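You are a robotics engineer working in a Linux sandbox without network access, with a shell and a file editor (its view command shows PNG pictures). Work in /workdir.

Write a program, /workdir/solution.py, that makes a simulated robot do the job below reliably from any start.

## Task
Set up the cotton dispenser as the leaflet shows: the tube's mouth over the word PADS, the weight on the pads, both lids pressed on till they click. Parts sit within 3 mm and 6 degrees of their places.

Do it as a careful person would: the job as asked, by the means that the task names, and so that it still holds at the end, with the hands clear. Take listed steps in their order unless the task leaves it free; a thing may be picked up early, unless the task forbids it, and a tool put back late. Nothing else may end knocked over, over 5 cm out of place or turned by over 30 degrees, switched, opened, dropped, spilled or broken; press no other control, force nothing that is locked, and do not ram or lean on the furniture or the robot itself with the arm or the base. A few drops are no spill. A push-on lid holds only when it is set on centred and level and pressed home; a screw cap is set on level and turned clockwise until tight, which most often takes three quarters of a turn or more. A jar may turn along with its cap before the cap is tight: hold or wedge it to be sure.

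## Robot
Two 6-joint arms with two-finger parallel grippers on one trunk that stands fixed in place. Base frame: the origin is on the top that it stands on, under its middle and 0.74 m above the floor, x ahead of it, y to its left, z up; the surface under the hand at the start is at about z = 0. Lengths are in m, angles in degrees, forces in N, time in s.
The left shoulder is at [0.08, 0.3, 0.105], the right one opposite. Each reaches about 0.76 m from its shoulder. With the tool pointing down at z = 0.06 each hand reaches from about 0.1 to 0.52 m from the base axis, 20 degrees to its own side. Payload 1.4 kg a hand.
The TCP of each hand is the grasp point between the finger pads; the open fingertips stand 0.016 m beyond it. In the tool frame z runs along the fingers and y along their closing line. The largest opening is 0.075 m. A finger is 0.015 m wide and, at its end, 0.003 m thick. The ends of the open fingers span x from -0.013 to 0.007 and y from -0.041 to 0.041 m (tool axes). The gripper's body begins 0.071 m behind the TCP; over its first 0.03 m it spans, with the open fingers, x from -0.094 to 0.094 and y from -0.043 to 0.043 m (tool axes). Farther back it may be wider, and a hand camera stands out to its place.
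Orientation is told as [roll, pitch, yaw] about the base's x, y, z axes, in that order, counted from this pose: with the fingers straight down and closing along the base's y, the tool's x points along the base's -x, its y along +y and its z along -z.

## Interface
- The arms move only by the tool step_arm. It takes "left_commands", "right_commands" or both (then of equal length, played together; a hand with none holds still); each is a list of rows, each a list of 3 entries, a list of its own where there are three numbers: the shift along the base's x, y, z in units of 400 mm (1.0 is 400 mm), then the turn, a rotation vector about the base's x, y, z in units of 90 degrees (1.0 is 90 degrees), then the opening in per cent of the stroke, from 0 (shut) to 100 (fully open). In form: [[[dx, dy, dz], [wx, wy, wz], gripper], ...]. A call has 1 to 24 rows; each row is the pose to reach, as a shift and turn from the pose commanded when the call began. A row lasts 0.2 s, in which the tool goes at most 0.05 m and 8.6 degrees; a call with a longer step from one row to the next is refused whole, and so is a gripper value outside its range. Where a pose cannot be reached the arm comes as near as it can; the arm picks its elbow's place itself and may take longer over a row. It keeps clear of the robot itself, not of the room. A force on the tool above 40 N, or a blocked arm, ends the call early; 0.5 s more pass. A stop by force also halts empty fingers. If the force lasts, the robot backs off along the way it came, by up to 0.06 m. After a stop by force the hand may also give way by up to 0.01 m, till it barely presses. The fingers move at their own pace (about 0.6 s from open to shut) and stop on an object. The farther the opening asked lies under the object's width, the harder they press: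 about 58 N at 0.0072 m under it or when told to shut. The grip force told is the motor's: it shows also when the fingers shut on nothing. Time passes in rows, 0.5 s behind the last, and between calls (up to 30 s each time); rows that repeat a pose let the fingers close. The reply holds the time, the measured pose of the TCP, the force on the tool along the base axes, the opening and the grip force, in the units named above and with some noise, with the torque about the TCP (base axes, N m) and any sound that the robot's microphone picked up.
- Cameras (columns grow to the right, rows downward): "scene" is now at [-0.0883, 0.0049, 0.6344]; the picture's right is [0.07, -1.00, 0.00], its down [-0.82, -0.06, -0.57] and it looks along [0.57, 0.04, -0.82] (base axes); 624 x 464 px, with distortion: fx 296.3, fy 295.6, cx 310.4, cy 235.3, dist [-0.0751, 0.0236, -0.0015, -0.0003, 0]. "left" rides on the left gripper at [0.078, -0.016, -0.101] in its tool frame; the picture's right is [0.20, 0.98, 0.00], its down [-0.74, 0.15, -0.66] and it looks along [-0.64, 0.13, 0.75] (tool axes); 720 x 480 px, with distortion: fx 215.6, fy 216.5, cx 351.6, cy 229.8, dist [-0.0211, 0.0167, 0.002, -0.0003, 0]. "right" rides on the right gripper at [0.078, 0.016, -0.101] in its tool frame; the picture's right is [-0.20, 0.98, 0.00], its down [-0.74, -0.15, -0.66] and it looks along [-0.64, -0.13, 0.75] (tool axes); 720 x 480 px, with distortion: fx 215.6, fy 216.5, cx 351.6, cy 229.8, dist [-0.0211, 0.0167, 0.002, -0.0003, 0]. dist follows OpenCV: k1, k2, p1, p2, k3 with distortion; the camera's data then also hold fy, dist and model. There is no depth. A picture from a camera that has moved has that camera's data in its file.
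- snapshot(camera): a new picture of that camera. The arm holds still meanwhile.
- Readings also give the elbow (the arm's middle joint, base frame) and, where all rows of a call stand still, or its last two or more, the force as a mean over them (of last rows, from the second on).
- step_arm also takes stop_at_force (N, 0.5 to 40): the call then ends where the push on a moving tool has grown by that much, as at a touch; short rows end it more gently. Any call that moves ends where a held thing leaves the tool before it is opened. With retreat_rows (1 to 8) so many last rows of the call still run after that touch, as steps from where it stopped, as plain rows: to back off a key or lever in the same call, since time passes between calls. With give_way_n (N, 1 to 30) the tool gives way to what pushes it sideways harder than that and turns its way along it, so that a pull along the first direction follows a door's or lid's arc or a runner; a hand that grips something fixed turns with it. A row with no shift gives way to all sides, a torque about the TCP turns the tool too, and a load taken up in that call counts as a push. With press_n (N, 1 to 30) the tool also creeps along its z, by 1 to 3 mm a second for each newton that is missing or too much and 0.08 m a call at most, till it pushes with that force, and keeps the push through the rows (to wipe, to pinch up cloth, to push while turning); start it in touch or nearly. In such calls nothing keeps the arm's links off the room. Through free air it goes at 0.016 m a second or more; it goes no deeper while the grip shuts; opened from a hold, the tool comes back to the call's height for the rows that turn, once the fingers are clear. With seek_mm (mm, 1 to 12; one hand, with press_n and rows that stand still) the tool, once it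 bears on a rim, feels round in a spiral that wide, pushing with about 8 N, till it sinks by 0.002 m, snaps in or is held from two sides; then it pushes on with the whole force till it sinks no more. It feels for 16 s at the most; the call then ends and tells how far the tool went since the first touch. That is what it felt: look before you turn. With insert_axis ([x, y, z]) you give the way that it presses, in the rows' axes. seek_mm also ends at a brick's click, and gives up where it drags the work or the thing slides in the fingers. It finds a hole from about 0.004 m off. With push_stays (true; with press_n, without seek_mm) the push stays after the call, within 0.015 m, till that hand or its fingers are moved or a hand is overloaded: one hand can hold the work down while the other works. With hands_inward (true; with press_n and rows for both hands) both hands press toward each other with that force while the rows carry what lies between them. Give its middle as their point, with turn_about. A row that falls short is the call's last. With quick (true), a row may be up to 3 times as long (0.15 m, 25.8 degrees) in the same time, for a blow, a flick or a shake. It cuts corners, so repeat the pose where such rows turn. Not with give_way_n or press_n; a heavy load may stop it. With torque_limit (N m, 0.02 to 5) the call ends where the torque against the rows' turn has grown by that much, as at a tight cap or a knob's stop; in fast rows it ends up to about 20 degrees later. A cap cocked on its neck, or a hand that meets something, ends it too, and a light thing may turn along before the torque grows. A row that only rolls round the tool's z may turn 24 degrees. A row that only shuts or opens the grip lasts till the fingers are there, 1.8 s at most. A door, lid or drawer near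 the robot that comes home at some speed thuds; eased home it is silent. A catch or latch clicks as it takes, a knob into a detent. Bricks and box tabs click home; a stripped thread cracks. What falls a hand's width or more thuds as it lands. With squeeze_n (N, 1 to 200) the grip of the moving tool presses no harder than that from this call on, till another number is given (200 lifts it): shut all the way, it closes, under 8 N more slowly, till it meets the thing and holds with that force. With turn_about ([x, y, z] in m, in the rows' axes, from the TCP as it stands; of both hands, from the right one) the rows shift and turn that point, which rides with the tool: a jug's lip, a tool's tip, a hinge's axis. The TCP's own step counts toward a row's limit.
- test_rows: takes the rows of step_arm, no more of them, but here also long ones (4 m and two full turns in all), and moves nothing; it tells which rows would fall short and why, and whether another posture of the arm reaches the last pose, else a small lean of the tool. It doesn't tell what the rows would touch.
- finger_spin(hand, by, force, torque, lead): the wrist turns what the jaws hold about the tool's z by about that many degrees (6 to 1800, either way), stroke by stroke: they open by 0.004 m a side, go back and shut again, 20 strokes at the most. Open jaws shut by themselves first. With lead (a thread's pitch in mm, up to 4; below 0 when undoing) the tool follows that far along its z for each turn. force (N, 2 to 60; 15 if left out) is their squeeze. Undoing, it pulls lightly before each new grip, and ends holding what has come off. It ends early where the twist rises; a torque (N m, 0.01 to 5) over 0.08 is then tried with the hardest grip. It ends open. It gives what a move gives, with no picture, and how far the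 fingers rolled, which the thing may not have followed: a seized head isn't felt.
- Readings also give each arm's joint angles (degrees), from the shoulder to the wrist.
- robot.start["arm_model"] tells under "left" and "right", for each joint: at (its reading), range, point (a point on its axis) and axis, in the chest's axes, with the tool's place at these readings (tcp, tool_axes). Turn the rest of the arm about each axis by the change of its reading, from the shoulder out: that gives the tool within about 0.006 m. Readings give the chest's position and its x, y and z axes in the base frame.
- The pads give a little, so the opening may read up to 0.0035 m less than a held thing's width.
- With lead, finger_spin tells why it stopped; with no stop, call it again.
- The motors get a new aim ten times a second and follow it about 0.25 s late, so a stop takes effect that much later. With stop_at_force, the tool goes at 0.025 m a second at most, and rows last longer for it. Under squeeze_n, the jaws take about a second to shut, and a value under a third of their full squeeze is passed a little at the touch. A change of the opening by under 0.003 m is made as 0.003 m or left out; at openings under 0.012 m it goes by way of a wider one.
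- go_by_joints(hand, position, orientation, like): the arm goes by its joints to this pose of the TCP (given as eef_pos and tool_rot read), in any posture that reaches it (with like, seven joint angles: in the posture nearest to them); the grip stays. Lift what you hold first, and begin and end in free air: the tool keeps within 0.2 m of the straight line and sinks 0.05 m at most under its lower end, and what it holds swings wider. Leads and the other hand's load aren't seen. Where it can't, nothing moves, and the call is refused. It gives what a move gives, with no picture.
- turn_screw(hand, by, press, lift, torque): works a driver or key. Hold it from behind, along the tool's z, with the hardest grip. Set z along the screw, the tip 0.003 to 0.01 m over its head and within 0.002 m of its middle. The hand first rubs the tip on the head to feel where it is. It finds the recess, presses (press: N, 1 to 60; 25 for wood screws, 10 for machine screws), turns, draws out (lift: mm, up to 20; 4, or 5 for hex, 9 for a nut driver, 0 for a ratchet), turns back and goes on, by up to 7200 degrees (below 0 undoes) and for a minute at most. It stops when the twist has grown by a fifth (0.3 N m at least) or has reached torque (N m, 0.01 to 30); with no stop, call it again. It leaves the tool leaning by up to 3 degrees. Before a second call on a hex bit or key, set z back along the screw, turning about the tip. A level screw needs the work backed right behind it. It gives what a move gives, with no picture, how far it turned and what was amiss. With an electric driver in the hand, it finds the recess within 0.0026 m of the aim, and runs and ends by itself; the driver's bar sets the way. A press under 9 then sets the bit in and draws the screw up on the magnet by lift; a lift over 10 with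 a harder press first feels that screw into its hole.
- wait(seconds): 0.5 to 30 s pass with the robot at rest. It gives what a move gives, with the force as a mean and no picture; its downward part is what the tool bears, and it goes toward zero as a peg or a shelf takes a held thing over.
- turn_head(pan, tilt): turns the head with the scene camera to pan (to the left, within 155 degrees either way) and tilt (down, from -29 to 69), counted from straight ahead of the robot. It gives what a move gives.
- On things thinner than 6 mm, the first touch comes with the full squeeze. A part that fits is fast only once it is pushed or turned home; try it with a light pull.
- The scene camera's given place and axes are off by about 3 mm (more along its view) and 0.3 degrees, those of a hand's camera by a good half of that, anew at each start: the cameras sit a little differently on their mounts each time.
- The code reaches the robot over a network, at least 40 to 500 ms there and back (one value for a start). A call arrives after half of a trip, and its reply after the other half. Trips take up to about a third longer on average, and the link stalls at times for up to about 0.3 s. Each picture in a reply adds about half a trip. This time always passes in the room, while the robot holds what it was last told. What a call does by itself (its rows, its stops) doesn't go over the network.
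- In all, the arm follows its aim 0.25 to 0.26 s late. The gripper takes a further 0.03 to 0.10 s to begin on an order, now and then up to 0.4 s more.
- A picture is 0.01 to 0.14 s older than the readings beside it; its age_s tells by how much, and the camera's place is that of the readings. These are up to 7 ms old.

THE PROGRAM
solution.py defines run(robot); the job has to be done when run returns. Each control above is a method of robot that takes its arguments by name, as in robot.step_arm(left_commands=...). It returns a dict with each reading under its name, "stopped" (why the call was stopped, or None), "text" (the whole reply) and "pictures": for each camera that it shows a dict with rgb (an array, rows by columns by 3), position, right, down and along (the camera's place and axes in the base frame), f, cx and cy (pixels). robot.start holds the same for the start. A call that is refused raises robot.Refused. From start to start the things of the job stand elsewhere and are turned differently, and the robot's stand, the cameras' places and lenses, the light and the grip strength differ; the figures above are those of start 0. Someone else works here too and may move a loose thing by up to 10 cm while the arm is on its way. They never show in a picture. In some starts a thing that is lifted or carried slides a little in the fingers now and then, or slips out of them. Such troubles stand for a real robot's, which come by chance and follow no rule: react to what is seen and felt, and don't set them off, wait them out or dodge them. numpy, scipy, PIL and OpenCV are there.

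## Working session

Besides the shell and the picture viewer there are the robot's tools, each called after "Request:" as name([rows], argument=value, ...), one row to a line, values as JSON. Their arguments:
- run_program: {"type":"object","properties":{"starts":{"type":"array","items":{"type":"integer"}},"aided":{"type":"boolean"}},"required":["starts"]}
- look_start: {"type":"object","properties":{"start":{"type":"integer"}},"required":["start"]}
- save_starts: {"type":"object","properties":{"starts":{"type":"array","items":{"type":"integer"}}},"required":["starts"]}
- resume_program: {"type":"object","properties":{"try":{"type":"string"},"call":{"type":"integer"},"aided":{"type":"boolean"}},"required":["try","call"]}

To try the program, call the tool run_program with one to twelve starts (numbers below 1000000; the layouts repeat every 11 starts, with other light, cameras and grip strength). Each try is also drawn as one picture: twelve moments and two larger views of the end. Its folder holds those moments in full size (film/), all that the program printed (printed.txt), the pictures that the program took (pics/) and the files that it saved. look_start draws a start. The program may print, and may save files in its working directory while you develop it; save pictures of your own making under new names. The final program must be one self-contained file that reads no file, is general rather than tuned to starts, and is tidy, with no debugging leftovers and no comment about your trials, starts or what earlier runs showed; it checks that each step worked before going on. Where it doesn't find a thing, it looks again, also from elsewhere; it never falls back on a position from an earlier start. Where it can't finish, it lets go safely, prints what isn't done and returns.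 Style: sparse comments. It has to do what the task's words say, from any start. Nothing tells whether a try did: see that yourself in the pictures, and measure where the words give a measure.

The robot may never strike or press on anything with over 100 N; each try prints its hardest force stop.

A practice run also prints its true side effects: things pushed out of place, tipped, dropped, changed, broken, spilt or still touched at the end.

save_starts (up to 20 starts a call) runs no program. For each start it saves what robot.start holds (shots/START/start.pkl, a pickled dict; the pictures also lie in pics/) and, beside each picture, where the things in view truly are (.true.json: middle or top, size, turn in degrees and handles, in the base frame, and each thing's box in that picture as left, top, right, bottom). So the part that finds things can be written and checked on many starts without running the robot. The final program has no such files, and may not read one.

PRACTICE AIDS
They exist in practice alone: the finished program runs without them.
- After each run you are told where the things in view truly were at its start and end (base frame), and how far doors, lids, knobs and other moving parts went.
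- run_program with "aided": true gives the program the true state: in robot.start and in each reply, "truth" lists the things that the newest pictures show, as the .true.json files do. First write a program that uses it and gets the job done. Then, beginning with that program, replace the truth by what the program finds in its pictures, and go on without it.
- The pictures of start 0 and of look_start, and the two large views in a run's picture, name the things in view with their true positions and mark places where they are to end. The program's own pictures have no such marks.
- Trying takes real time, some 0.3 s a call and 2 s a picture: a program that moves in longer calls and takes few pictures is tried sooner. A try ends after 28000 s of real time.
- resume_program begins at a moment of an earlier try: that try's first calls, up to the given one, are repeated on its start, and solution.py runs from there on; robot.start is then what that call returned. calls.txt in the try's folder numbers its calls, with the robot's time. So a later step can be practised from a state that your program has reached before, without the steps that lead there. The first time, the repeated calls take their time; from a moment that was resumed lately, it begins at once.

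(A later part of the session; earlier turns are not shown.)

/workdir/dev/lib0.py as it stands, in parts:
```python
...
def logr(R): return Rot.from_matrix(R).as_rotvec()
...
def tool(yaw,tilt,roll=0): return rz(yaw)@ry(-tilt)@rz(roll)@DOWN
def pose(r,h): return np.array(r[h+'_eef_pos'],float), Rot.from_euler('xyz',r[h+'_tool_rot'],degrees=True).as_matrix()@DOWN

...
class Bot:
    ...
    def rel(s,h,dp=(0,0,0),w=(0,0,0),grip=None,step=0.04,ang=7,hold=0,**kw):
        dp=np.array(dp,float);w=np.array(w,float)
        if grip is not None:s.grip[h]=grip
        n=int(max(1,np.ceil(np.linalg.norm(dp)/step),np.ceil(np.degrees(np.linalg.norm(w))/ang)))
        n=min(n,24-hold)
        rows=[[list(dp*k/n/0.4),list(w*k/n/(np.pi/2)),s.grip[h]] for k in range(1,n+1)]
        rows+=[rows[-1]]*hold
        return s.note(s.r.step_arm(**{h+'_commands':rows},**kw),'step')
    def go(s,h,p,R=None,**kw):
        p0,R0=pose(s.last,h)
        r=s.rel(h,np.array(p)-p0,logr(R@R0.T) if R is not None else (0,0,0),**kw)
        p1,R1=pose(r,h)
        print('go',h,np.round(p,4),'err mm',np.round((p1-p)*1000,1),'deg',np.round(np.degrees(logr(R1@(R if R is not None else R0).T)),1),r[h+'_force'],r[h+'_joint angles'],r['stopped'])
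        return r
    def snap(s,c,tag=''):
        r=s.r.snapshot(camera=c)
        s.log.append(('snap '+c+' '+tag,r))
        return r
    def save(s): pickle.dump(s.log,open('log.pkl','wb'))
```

```bash
cd /workdir; cat > dev/e1.py <<'E'

def run(robot):
    b=Bot(robot)
    print(robot.start.keys())
    try:
        b.go('left',[0.40,0.292,0.20],tool(0,20))
        print(b.last['text']); print(b.last.keys(), b.last.get('pictures',{}).keys())
        b.go('right',[0.40,-0.292,0.20],tool(0,20))
        b.go('left',[0.43,0.15,0.26],tool(-10,35)); r=b.snap('left'); print(r.keys()); print(r['text'])
        b.go('left',[0.47,0.22,0.26],tool(-10,35)); b.snap('left')
        b.go('left',[0.47,0.05,0.26],tool(-10,45)); b.snap('left')
        b.go('left',[0.47,0.05,0.17],tool(-10,35)); b.snap('left')
        b.go('left',[0.47,0.16,0.19],tool(0,35)); b.snap('left')
        b.go('left',[0.30,0.45,0.22],tool(30,25)); b.snap('left')
        b.snap('scene')
        b.go('right',[0.25,0.0,0.2],tool(50,30)); b.snap('right')
        b.go('right',[0.27,0.2,0.12],tool(67,45)); b.snap('right'); b.snap('scene')
        b.go('right',[0.25,0.0,0.2],tool(50,30))
        b.go('right',[0.44,-0.17,0.14],tool(20,30)); b.snap('right')
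        b.go('right',[0.42,-0.28,0.14],tool(0,30)); b.snap('right')
        b.go('right',[0.21,-0.197,0.09],tool(35,10)); b.snap('right')
        b.go('left',[0.234,0.347,0.13],tool(10,10)); b.snap('left')
        b.go('left',[0.17,0.183,0.13],tool(-45,15)); b.snap('left')
        b.go('left',[0.17,0.183,0.06],tool(-45,15)); b.snap('left')
        b.go('left',[0.27,0.16,0.10],tool(-35,30)); b.snap('left')
        b.go('left',[0.35,0.13,0.07],tool(-35,40)); b.snap('left'); b.snap('scene')
        r=robot.turn_head(pan=20,tilt=50); print(r.keys(), r['text'])
    finally:
        b.save()
E
cat dev/lib0.py dev/e1.py > solution.py
```

```text
(no output)
```

Request:
run_program(starts=[0], aided=true)

```text
start 0: the program ran to its end; ended at 46 s after 39 calls; force stops 0; side effects: none; picture: runs/003_start0/film.png
truly, at the start (base frame, m): dispenser block middle [0.355, 0.114, 0.014], turned -121.0 degrees; pad tube middle [0.324, 0.285, 0.059], turned -24.0 degrees; cotton pad stack middle [0.234, 0.347, 0.033], turned -112.0 degrees; steel weight middle [0.168, 0.183, 0.012], turned -74.0 degrees; square bud jar middle [0.499, -0.148, 0.044], turned -88.0 degrees; cotton bud sheaf middle [0.426, -0.297, 0.037], turned -82.0 degrees; toner bottle middle [0.511, -0.257, 0.053], turned -64.0 degrees; round bamboo lid middle [0.158, 0.347, 0.014], turned -84.0 degrees; square bamboo lid middle [0.207, -0.197, 0.014], turned -89.0 degrees; wipe drawer middle [0.445, -0.372, 0.015], turned -89.0 degrees; wipe drawer middle [0.29, -0.37, 0.015], turned -92.0 degrees; wipe drawer middle [0.285, -0.46, 0.015], turned -88.0 degrees; dispenser leaflet middle [0.595, 0.116, 0.133], turned -93.0 degrees; green unit frame middle [0.388, -0.555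, 0.059], turned -90.0 degrees; drawer unit leaflet middle [0.599, -0.645, 0.133], turned -90.0 degrees
truly, at the end (base frame, m): dispenser block middle [0.355, 0.114, 0.014], turned -121.0 degrees; pad tube middle [0.324, 0.285, 0.059], turned -24.0 degrees; cotton pad stack middle [0.234, 0.347, 0.033], turned -112.0 degrees; steel weight middle [0.168, 0.183, 0.012], turned -74.0 degrees; square bud jar middle [0.499, -0.148, 0.044], turned -88.0 degrees; cotton bud sheaf middle [0.426, -0.297, 0.037], turned -82.0 degrees; toner bottle middle [0.511, -0.257, 0.053], turned -64.0 degrees; round bamboo lid middle [0.158, 0.347, 0.014], turned -84.0 degrees; square bamboo lid middle [0.207, -0.197, 0.014], turned -89.0 degrees; wipe drawer middle [0.29, -0.37, 0.015], turned -92.0 degrees; dispenser leaflet middle [0.595, 0.116, 0.133], turned -93.0 degrees; wipe drawer middle [0.285, -0.46, 0.015], turned -88.0 degrees; wipe drawer middle [0.445, -0.372, 0.015], turned -89.0 degrees; green unit frame middle [0.388, -0.555, 0.059], turned -90.0 degrees
.7, 60.5, 94.2, 7.1] None
go right [0.27 0.2  0.12] err mm [ 7.3 -3.9  0.5] deg [-0.3 -0.  -2.7] [-3.0, -9.3, -3.5] [66.8, 30.0, 0.0, 76.3, 29.1, 91.8, 1.7] None
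go right [0.25 0.   0.2 ] err mm [ 3.3 26.3 11.3] deg [ 4.4 -2.3  3.2] [3.5, 4.2, 3.6] [60.0, 3.1, 0.0, 85.7, 56.4, 93.2, 6.1] None
go right [ 0.44 -0.17  0.14] err mm [-14.2 -17.8  -7.2] deg [-2.1  3.7 -2.5] [-7.0, -2.0, -3.4] [17.4, 9.9, 0.0, 93.1, 51.2, 90.7, -0.5] None
go right [ 0.42 -0.28  0.14] err mm [10.5  6.9 -2.8] deg [0.1 0.3 2.2] [6.0, 0.4, 2.4] [4.4, 3.9, 0.0, 100.0, 46.4, 91.0, 1.8] None
go right [ 0.21  -0.197  0.09 ] err mm [ 7.1 -0.4  9.2] deg [ 1.2 -3.2 -0.8] [4.0, 2.0, 1.8] [33.9, -21.5, 0.0, 127.0, 61.2, 90.7, -0.5] None
go left [0.234 0.347 0.13 ] err mm [-15.2  33.    4.5] deg [6.8 1.5 6.2] [2.6, 3.7, 2.5] [-19.8, -21.1, 0.0, 118.9, 71.6, 96.2, -4.7] None
go left [0.17  0.183 0.13 ] err mm [ 3.6 11.6  2.4] deg [ 1.2 -2.6  1.2] [1.7, 1.9, 2.1] [45.9, -31.3, 0.0, 124.8, 70.5, 93.1, 1.3] None
go left [0.17  0.183 0.06 ] err mm [ 3.2  1.6 24.5] deg [ 0.5 -1.   0.5] [1.5, 1.1, 3.5] [46.8, -29.8, 0.0, 135.0, 59.6, 91.6, 1.9] None
go left [0.27 0.16 0.1 ] err mm [-15.1   4.9 -14.2] deg [1.  2.4 0.5] [-4.4, 0.5, -3.0] [34.3, -23.5, 0.0, 133.6, 42.5, 89.5, 0.1] None
go left [0.35 0.13 0.07] err mm [-4.9 -2.3 -3.5] deg [0.1 1.  0.2] [-4.5, 0.7, -2.6] [29.8, -9.0, 0.0, 132.5, 17.5, 86.4, -3.5] None
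dict_keys(['stopped', 'text', 'time_s', 'left_eef_pos', 'left_tool_rot', 'left_force', 'left_wrist_torque', 'left_width', 'left_grip_force', 'left_joint angles', 'left_elbow', 'right_eef_pos', 'right_tool_rot', 'right_force', 'right_wrist_torque', 'right_width', 'right_grip_force', 'right_joint angles', 'right_elbow', 'chest position', 'chest axes', 'head pan, tilt', 'truth', 'pictures']) time_s: 46.2
left_eef_pos: [0.3517, 0.1233, 0.0716]
left_tool_rot: [-0.9, -41.2, -34.8]
left_force: [-4.8, 0.9, -1.5]
left_wrist_torque: [0.05, 0.06, 0.1]
left_width: 0.075
left_grip_force: 0.1
left_joint angles: [29.6, -9.0, 0.0, 132.2, 15.7, 85.7, -3.9]
left_elbow: [0.0417, 0.3099, 0.3661]
right_eef_pos: [0.2146, -0.1983, 0.0976]
right_tool_rot: [-0.7, -12.9, 34.1]
right_force: [4.1, 1.2, 2.0]
right_wrist_torque: [0.02, -0.07, 0.03]
right_width: 0.075
right_grip_force: 0.1
right_joint angles: [33.9, -21.7, 0.0, 127.4, 61.4, 90.7, -0.2]
right_elbow: [-0.0041, -0.3431, 0.35]
chest position: [0.0001, -0.0001, 0.105]
chest axes: [[1.0, 0.0, 0.0], [0.0, 1.0, 0.0], [0.0, 0.0, 1.0]]
head pan, tilt: [20.1, 49.9]
```

```bash
cd /workdir; ls -R runs/003_start0 | head -80; head -c 5000 runs/003_start0/printed.txt; head -20 runs/003_start0/calls.txt | cut -c1-200
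```

```text
runs/003_start0:
calls.txt
film
film.png
log.pkl
pics
printed.txt
solution.py

runs/003_start0/film:
00_0s.png
01_6s.png
02_13s.png
03_17s.png
04_22s.png
05_23s.png
06_23s.png
07_28s.png
08_35s.png
09_40s.png
10_44s.png
11_46s.png

runs/003_start0/pics:
000_left.json
000_left.png
000_right.json
000_right.png
000_scene.json
000_scene.png
004_left.json
004_left.png
007_left.json
007_left.png
009_left.json
009_left.png
011_left.json
011_left.png
014_left.json
014_left.png
016_left.json
016_left.png
017_scene.json
017_scene.png
019_right.json
019_right.png
022_right.json
022_right.png
023_scene.json
023_scene.png
026_right.json
026_right.png
029_right.json
029_right.png
031_right.json
031_right.png
034_left.json
034_left.png
036_left.json
036_left.png
038_left.json
038_left.png
041_left.json
041_left.png
043_left.json
043_left.png
044_scene.json
044_scene.png
dict_keys(['stopped', 'text', 'time_s', 'left_eef_pos', 'left_tool_rot', 'left_force', 'left_wrist_torque', 'left_width', 'left_grip_force', 'left_joint angles', 'left_elbow', 'right_eef_pos', 'right_tool_rot', 'right_force', 'right_wrist_torque', 'right_width', 'right_grip_force', 'right_joint angles', 'right_elbow', 'chest position', 'chest axes', 'head pan, tilt', 'truth', 'pictures', 'arm_model'])
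go left [0.4   0.292 0.2  ] err mm [-4.2 -1.2 -0.1] deg [-0.9  1.2 -0.1] [5.5, 1.6, 5.4] [1.2, 8.6, 0.0, 77.8, 74.8, 89.5, 1.3] None
time_s: 1.3
left_eef_pos: [0.3958, 0.2908, 0.1999]
left_tool_rot: [-0.9, -18.8, 0.2]
left_force: [5.5, 1.6, 5.4]
left_wrist_torque: [-0.09, 0.11, -0.04]
left_width: 0.075
left_grip_force: 0.0
left_joint angles: [1.2, 8.6, 0.0, 77.8, 74.8, 89.5, 1.3]
left_elbow: [0.1189, 0.2989, 0.366]
right_eef_pos: [0.3989, -0.2933, 0.1222]
right_tool_rot: [1.0, -0.1, -0.4]
right_force: [-0.9, 0.2, 0.1]
right_wrist_torque: [-0.01, 0.01, 0.0]
right_width: 0.075
right_grip_force: 0.1
right_joint angles: [0.5, 24.8, 0.0, 74.8, 80.2, 89.0, 0.9]
right_elbow: [0.191, -0.2989, 0.3451]
left joints allow a turn about the tool's z of: [120.0, -120.0]
chest position: [0.0001, -0.0001, 0.105]
chest axes: [[1.0, 0.0, 0.0], [0.0, 1.0, 0.0], [0.0, 0.0, 1.0]]
head pan, tilt: [3.9, 55.2]
dict_keys(['stopped', 'text', 'time_s', 'left_eef_pos', 'left_tool_rot', 'left_force', 'left_wrist_torque', 'left_width', 'left_grip_force', 'left_joint angles', 'left_elbow', 'right_eef_pos', 'right_tool_rot', 'right_force', 'right_wrist_torque', 'right_width', 'right_grip_force', 'right_joint angles', 'right_elbow', "left joints allow a turn about the tool's z of", 'chest position', 'chest axes', 'head pan, tilt', 'truth', 'pictures']) dict_keys([])
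go right [ 0.4   -0.292  0.2  ] err mm [-2.6 -0.6  0. ] deg [0.8 1.6 0.2] [6.0, -0.2, 5.4] [0.9, 9.4, 0.0, 76.7, 75.4, 89.5, 1.0] None
go left [0.43 0.15 0.26] err mm [-8.6  2.1 -0.6] deg [ 0.5  0.6 -1.4] [-6.5, 3.8, -6.5] [24.3, 11.3, 0.0, 64.2, 71.0, 97.5, 10.5] None
dict_keys(['stopped', 'text', 'taken', 'truth', 'pictures'])
taken
go left [0.47 0.22 0.26] err mm [ 1.2  2.9 -0.9] deg [ 0.9 -0.4  3.5] [-7.9, 1.0, -7.3] [11.7, 16.5, 0.0, 58.2, 70.1, 93.8, 3.7] None
go left [0.47 0.05 0.26] err mm [ 1.4 -0.3  1.6] deg [ 0.2  0.6 -3.5] [-6.8, 5.7, -6.4] [35.0, 24.8, 0.0, 50.3, 62.7, 104.9, 15.7] None
go left [0.47 0.05 0.17] err mm [ 2.  -1.  12.6] deg [ 0.5 -2.   0.6] [0.6, -1.8, 2.6] [34.9, 26.6, 0.0, 62.9, 56.6, 105.5, 20.4] None
go left [0.47 0.16 0.19] err mm [  5.9  -0.8 -17.3] deg [0.2 0.9 2.4] [8.4, -4.2, 3.9] [21.8, 17.6, 0.0, 76.8, 54.1, 103.5, 20.3] None
go left [0.3  0.45 0.22] err mm [ 16.1 -38.    0.4] deg [-6.  -3.9 -9.3] [5.1, -14.9, -6.4] [-28.9, -8.4, 0.0, 91.6, 71.8, 80.0, -4.4] None
go right [0.25 0.   0.2 ] err mm [-7.  -9.8 -4.7] deg [-0.8  0.3  0.6] [-2.7, -5.5, -5.5] [58.9, -0.2, 0.0, 90.7, 60.5, 94.2, 7.1] None
go right [0.27 0.2  0.12] err mm [ 7.3 -3.9  0.5] deg [-0.3 -0.  -2.7] [-3.0, -9.3, -3.5] [66.8, 30.0, 0.0, 76.3, 29.1, 91.8, 1.7] None
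go right [0.25 0.   0.2 ] err mm [ 3.3 26.3 11.3] deg [ 4.4 -2.3  3.2] [3.5, 4.2, 3.6] [60.0, 3.1, 0.0, 85.7, 56.4, 93.2, 6.1] None
go right [ 0.44 -0.17  0.14] err mm [-14.2 -17.8  -7.2] deg [-2.1  3.7 -2.5] [-7.0, -2.0, -3.4] [17.4, 9.9, 0.0, 93.1, 51.2, 90.7, -0.5] None
go right [ 0.42 -0.28  0.14] err mm [10.5  6.9 -2.8] deg [0.1 0.3 2.2] [6.0, 0.4, 2.4] [4.4, 3.9, 0.0, 100.0, 46.4, 91.0, 1.8] None
go right [ 0.21  -0.197  0.09 ] err mm [ 7.1 -0.4  9.2] deg [ 1.2 -3.2 -0.8] [4.0, 2.0, 1.8] [33.9, -21.5, 0.0, 127.0, 61.2, 90.7, -0.5] None
go left [0.234 0.347 0.13 ] err mm [-15.2  33.    4.5] deg [6.8 1.5 6.2] [2.6, 3.7, 2.5] [-19.8, -21.1, 0.0, 118.9, 71.6, 96.2, -4.7] None
go left [0.17  0.183 0.13 ] err mm [ 3.6 11.6  2.4] deg [ 1.2 -2.6  1.2] [1.7, 1.9, 2.1] [45.9, -31.3, 0.0, 124.8, 70.5, 93.1, 1.3] None
go left [0.17  0.183 0.06 ] err mm [ 3.2  1.6 24.5] deg [ 0.5 -1.   0.5] [1.5, 1.1, 3.5] [46.8, -29.8, 0.0, 135.0, 59.6, 91.6, 1.9] None
go left [0.27 0.16 0.1 ] err mm [-15.1   4.9 -14.2] deg [1.  2.4 0.5] [-4.4, 0.5, -3.0] [34.3, -23.5, 0.0, 133.6, 42.5, 89.5, 0.1] None
go left [0.35 0.13 0.07] err mm [-4.9 -2.3 -3.5] deg [0.1 1.  0.2] [-4.5, 0.7, -2.6] [29.8, -9.0, 0.0, 132.5, 17.5, 86.4, -3.5] None
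dict_keys(['stopped', 'text', 'time_s', 'left_eef_pos', 'left_tool_rot', 'left_force', 'left_wrist_torque', 'left_width', 'left_grip_force', 'left_joint angles', 'left_elbow', 'right_eef_pos', 'right_tool_rot', 'right_force', 'right_wrist_torque', 'right_width', 'right_grip_force', 'right_joint angles', 'right_elbow', 'chest position', 'chest axes', 'head pan, tilt', 'truth', 'pictures']) time_s: 46.2
left_eef_pos: [0.3517, 0.1233, 0.0716]
left_tool_rot: [-0.9, -41.2, -34.8]
left_force: [-4.8, 0.9, -1.5]
left_wrist_torque: [0.05, 0.06, 0.1]
left_width: 0.075
left_grip_force: 0.1
left_joint angles: [29.6, -9.0, 0.0, 132.2, 15.7, 85.7, -3.9]
left_elbow: [0.0417, 0.3099, 0.3661]
right_eef_pos: [0.2146, -0.1983, 0.01 1.3 s step_arm
2 2.8 s step_arm
3 4.4 s step_arm
4 4.8 s snapshot
5 6.4 s step_arm
6 6.7 s snapshot
7 8.8 s step_arm
8 9.2 s snapshot
9 10.8 s step_arm
10 11.2 s snapshot
11 12.9 s step_arm
12 13.2 s snapshot
13 16.1 s step_arm
14 16.4 s snapshot
15 16.9 s snapshot
16 19.8 s step_arm
17 20.1 s snapshot
18 22.3 s step_arm
19 22.7 s snapshot
20 23.2 s snapshot
```

```bash
cd /workdir; cat > dev/mont.py <<'E'
import sys
from PIL import Image, ImageDraw
# usage: mont.py out cols scale files[:l,t,r,b] ; hand pictures are turned upright (crop given after the turn)
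out,cols,sc=sys.argv[1],int(sys.argv[2]),float(sys.argv[3])
ims=[]
for f in sys.argv[4:]:
    f,*c=f.split(':')
    im=Image.open(f).convert('RGB')
    if f.endswith('left.png') or f.endswith('right.png'): im=im.rotate(180)
    if c: im=im.crop([int(x) for x in c[0].split(',')])
    im=im.resize((int(im.width*sc),int(im.height*sc)),Image.LANCZOS)
    ImageDraw.Draw(im).text((2,2),'/'.join(f.split('/')[-3::2]),fill=(255,255,0))
    ims.append(im)
w=max(i.width for i in ims);h=max(i.height for i in ims)
W=Image.new('RGB',(w*cols,h*((len(ims)+cols-1)//cols)))
for k,i in enumerate(ims):W.paste(i,(w*(k%cols),h*(k//cols)))
W.save('v/'+out+'.png')
E
P=runs/003_start0/pics; python3 dev/mont.py a 2 1.3 $P/004_left.png $P/007_left.png $P/009_left.png $P/014_left.png
```

```text
(no output)
```

View /workdir/v/a.png

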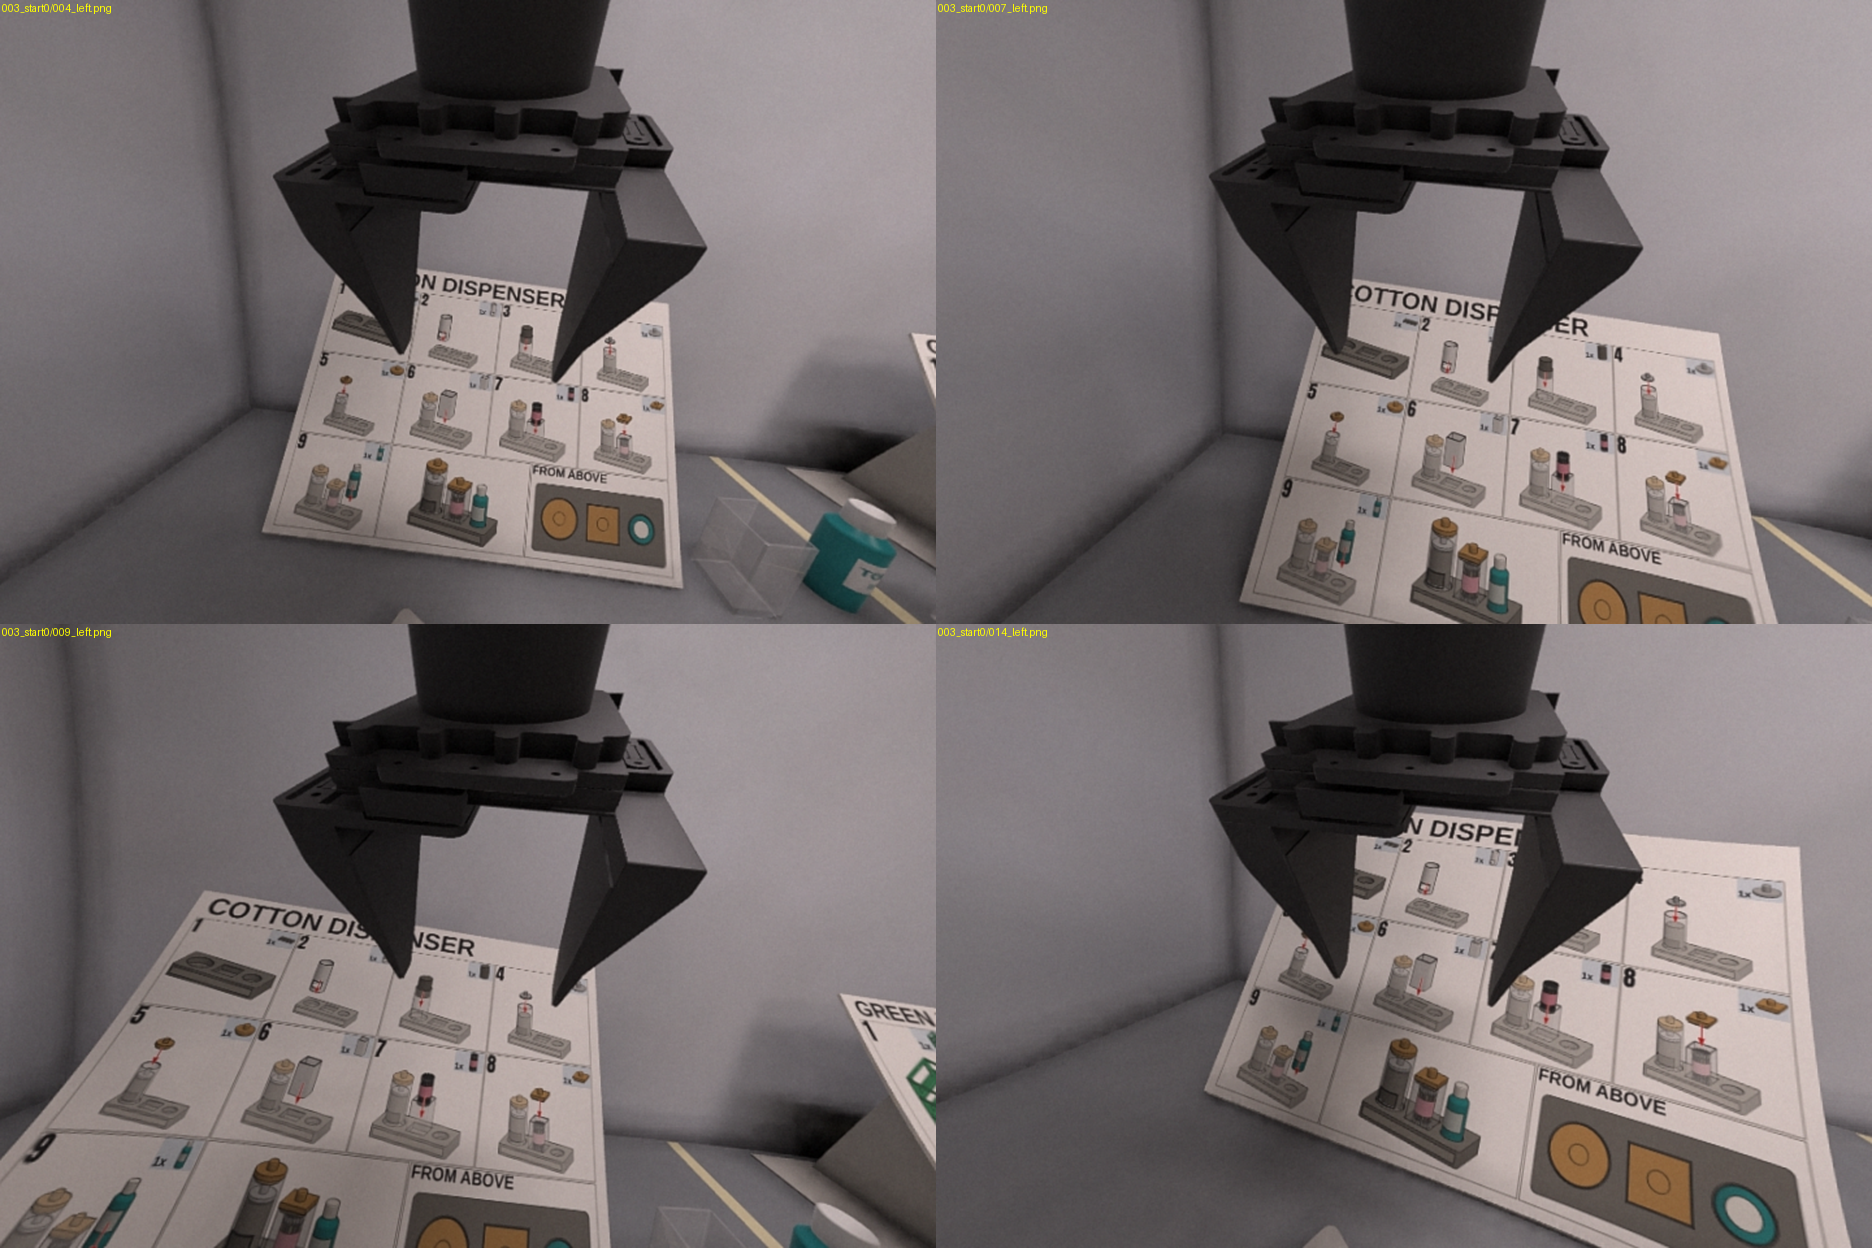

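```bash
cd /workdir; P=runs/003_start0/pics; python3 dev/mont.py a 2 1.3 $P/011_left.png $P/022_right.png $P/026_right.png $P/029_right.png $P/031_right.png $P/034_left.png;  python3 dev/mont.py b 2 1.3 $P/038_left.png $P/041_left.png $P/043_left.png $P/044_scene.png
```

```text
(no output)
```

View /workdir/v/a.png

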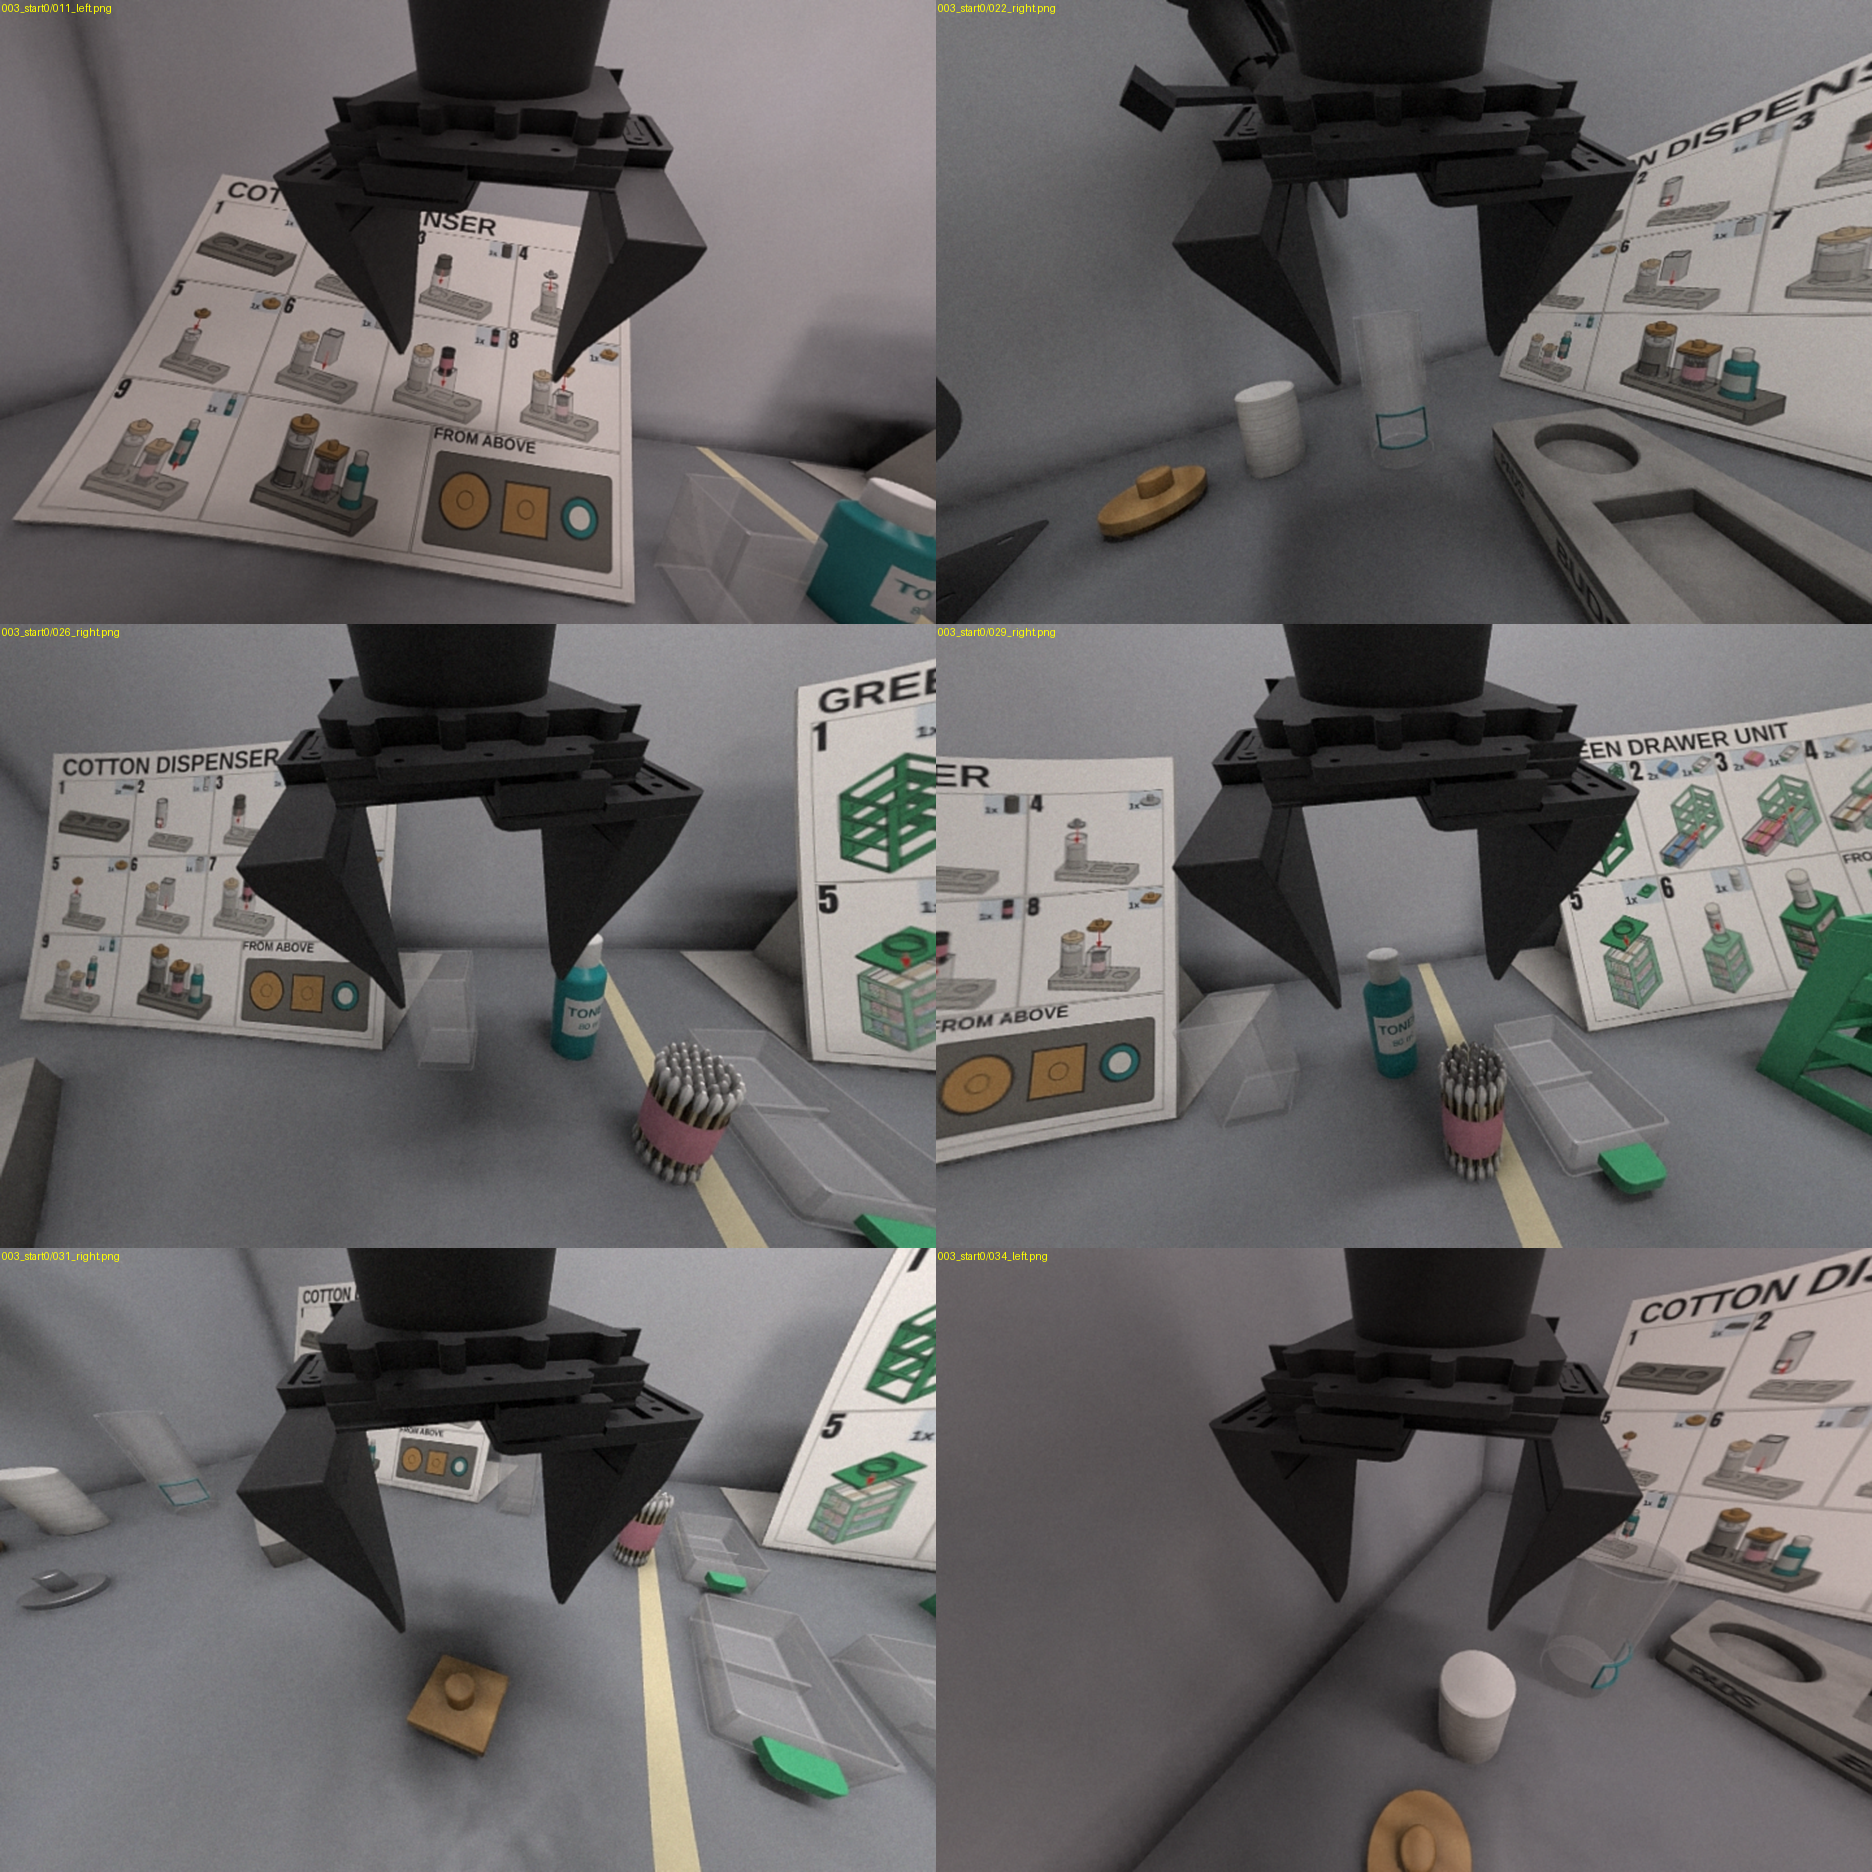

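View /workdir/v/b.png

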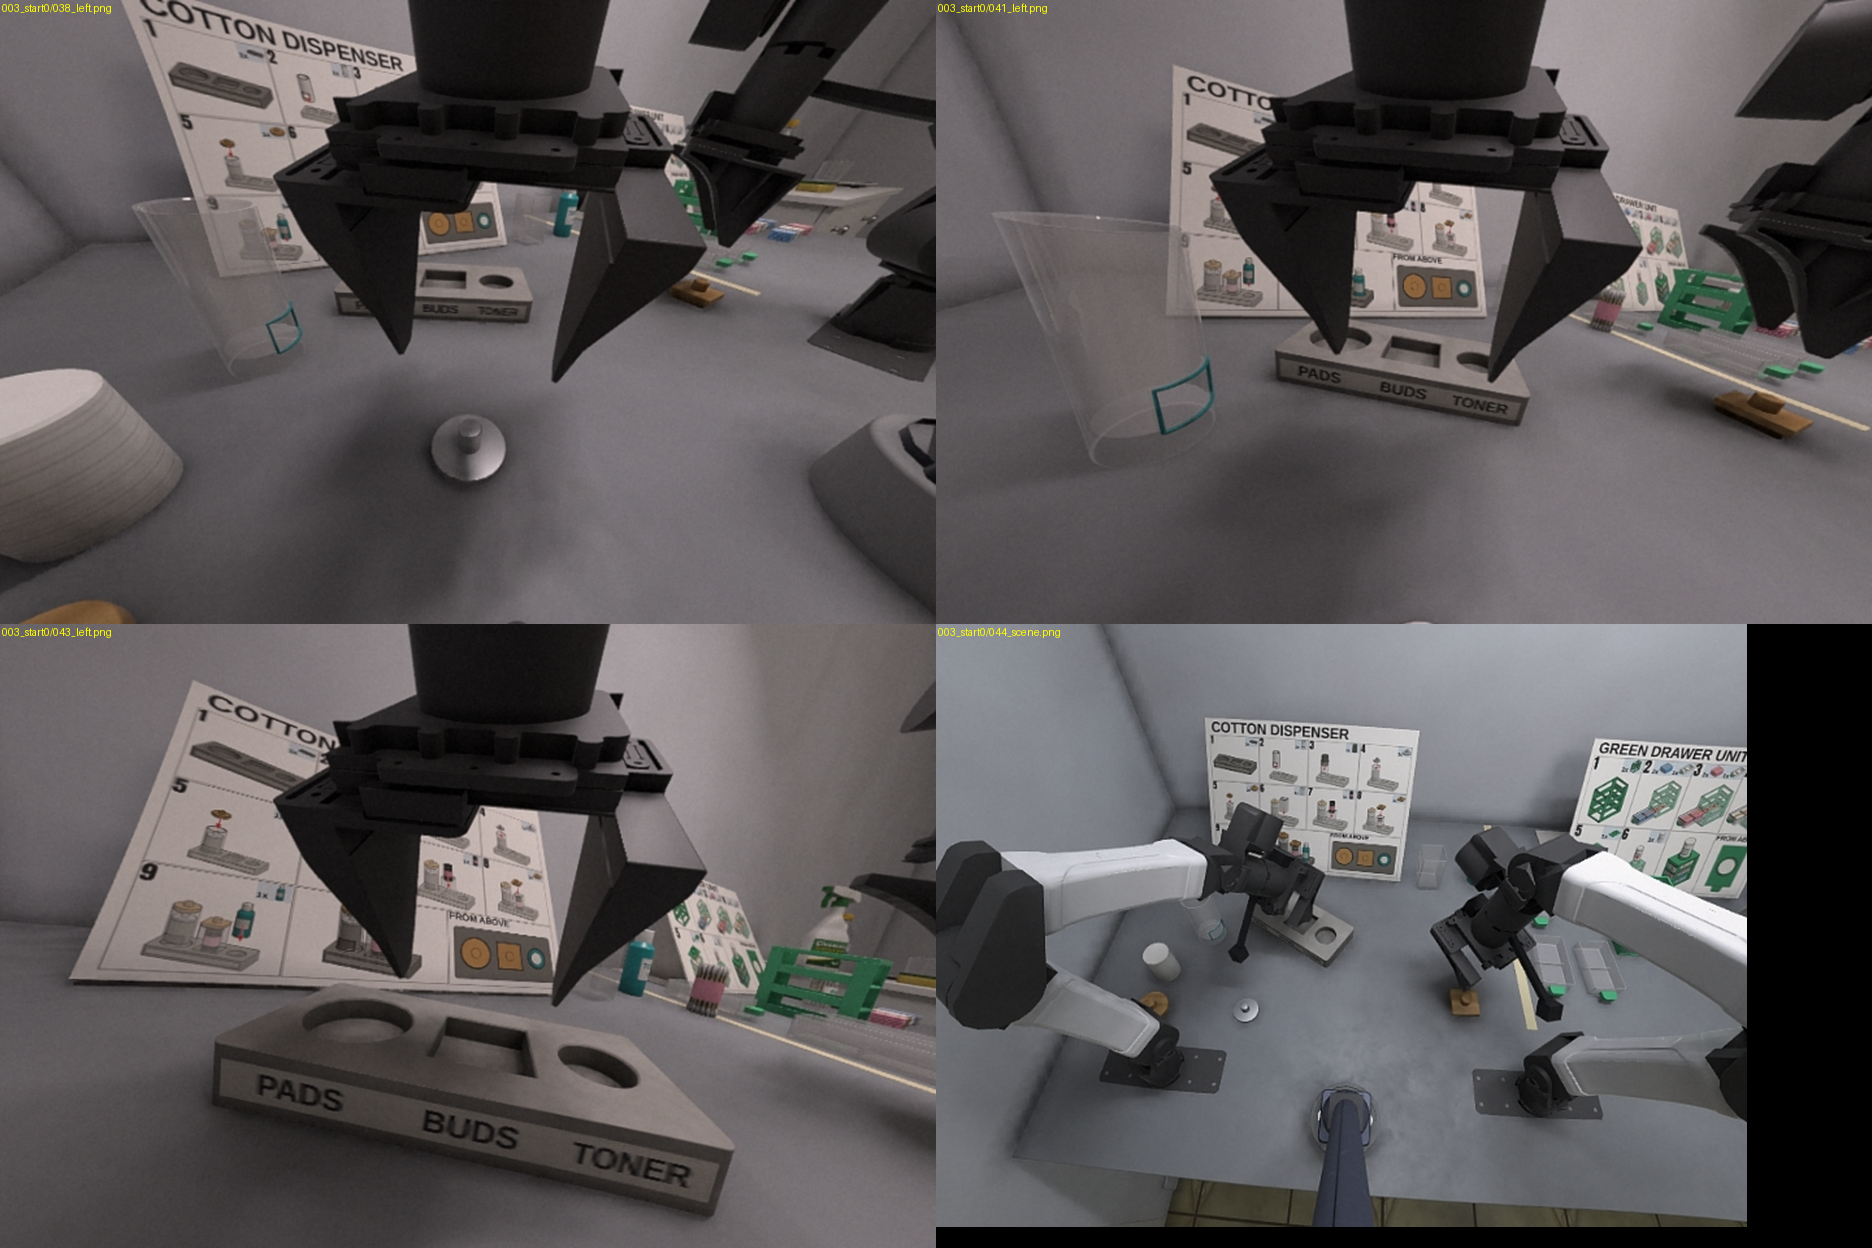

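View /workdir/runs/003_start0/film.png

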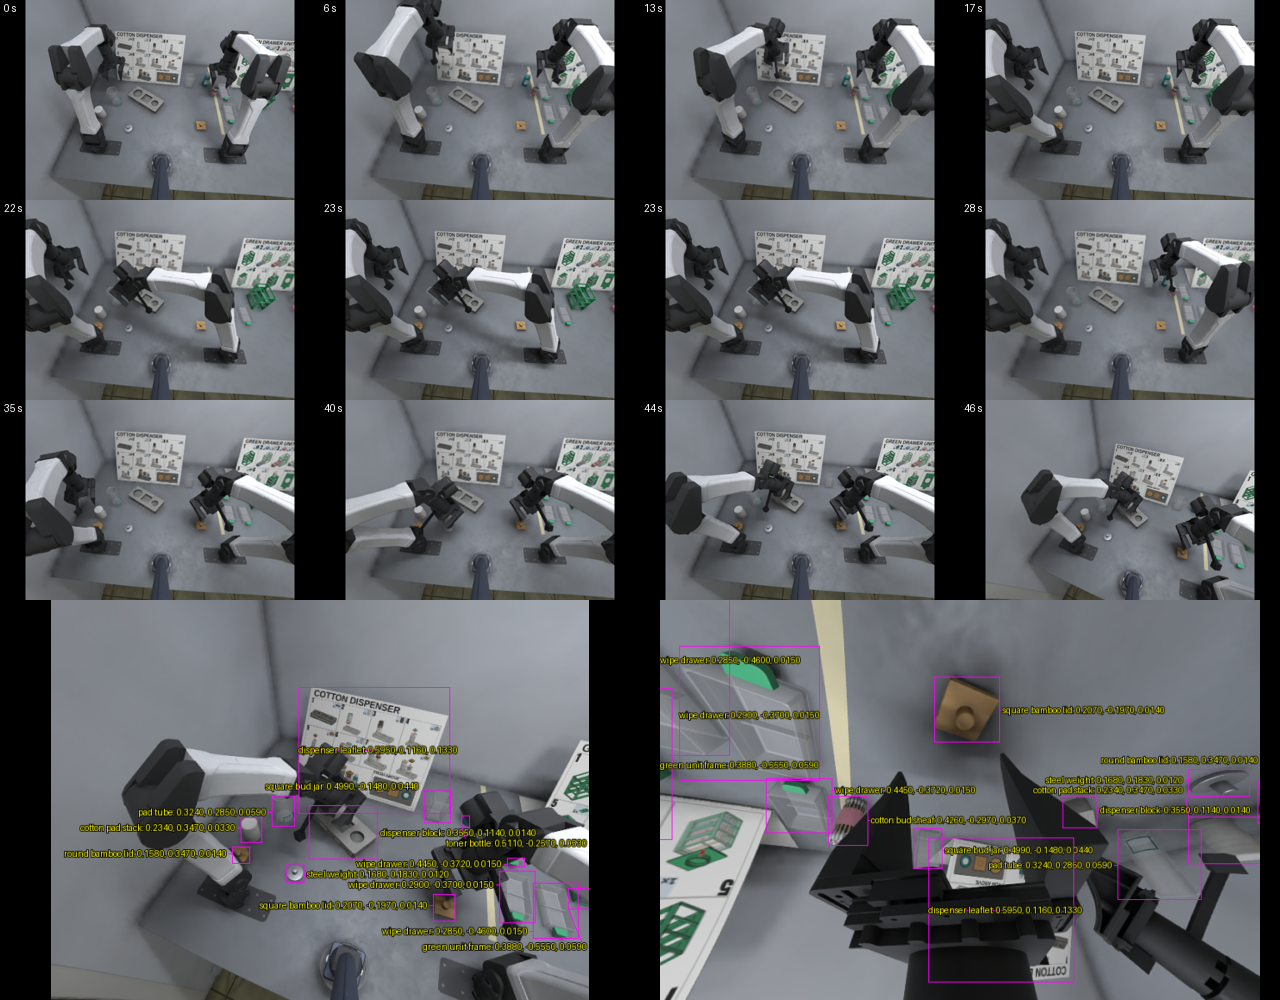

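```bash
cd /workdir; cat > dev/e2.py <<'E'

def run(robot):
    b=Bot(robot)
    def show(tag,r,h='left'):
        print(tag,r['time_s'],np.round((np.array(r[h+'_eef_pos'])-base)*1000,1),r[h+'_tool_rot'],r[h+'_force'],r[h+'_joint angles'])
    try:
        base=np.array([0.33,0.13,0.19])
        b.go('left',[0.40,0.292,0.20],tool(0,20),hold=3)
        b.go('left',base,tool(-30,25)); show('arrive',b.last)
        for k in range(4): show('wait',robot.wait(seconds=0.5))
        show('wait',robot.wait(seconds=5))
        for ax in range(3):
            for sg in (1,-1):
                for k in range(7):
                    d=np.zeros(3);d[ax]=sg*0.001
                    show(f'ax{ax} {sg}',b.rel('left',d,hold=1))
        show('wait',robot.wait(seconds=2))
        for d in ([.01,0,0],[-.01,0,0],[0,.01,0],[0,-.01,0],[0,0,.01],[0,0,-.01]):
            show(str(d),b.rel('left',d,hold=2)); show(' hold',b.rel('left',hold=2))
        r=robot.test_rows(left_commands=[[[0,0,0.5],[0,0,0],100]]); print(r)
        p0,R0=pose(b.last,'left')
        for roll in (0,30,60,90):
            r=robot.test_rows(left_commands=[[list((np.array([0.162,0.3,0.03])-p0)/.4),list(logr(tool(roll,0)@R0.T)/np.pi*2),100]]); print(r['text'])
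    finally:
        b.save()
E
cat dev/lib0.py dev/e2.py > solution.py
```

```text
(no output)
```

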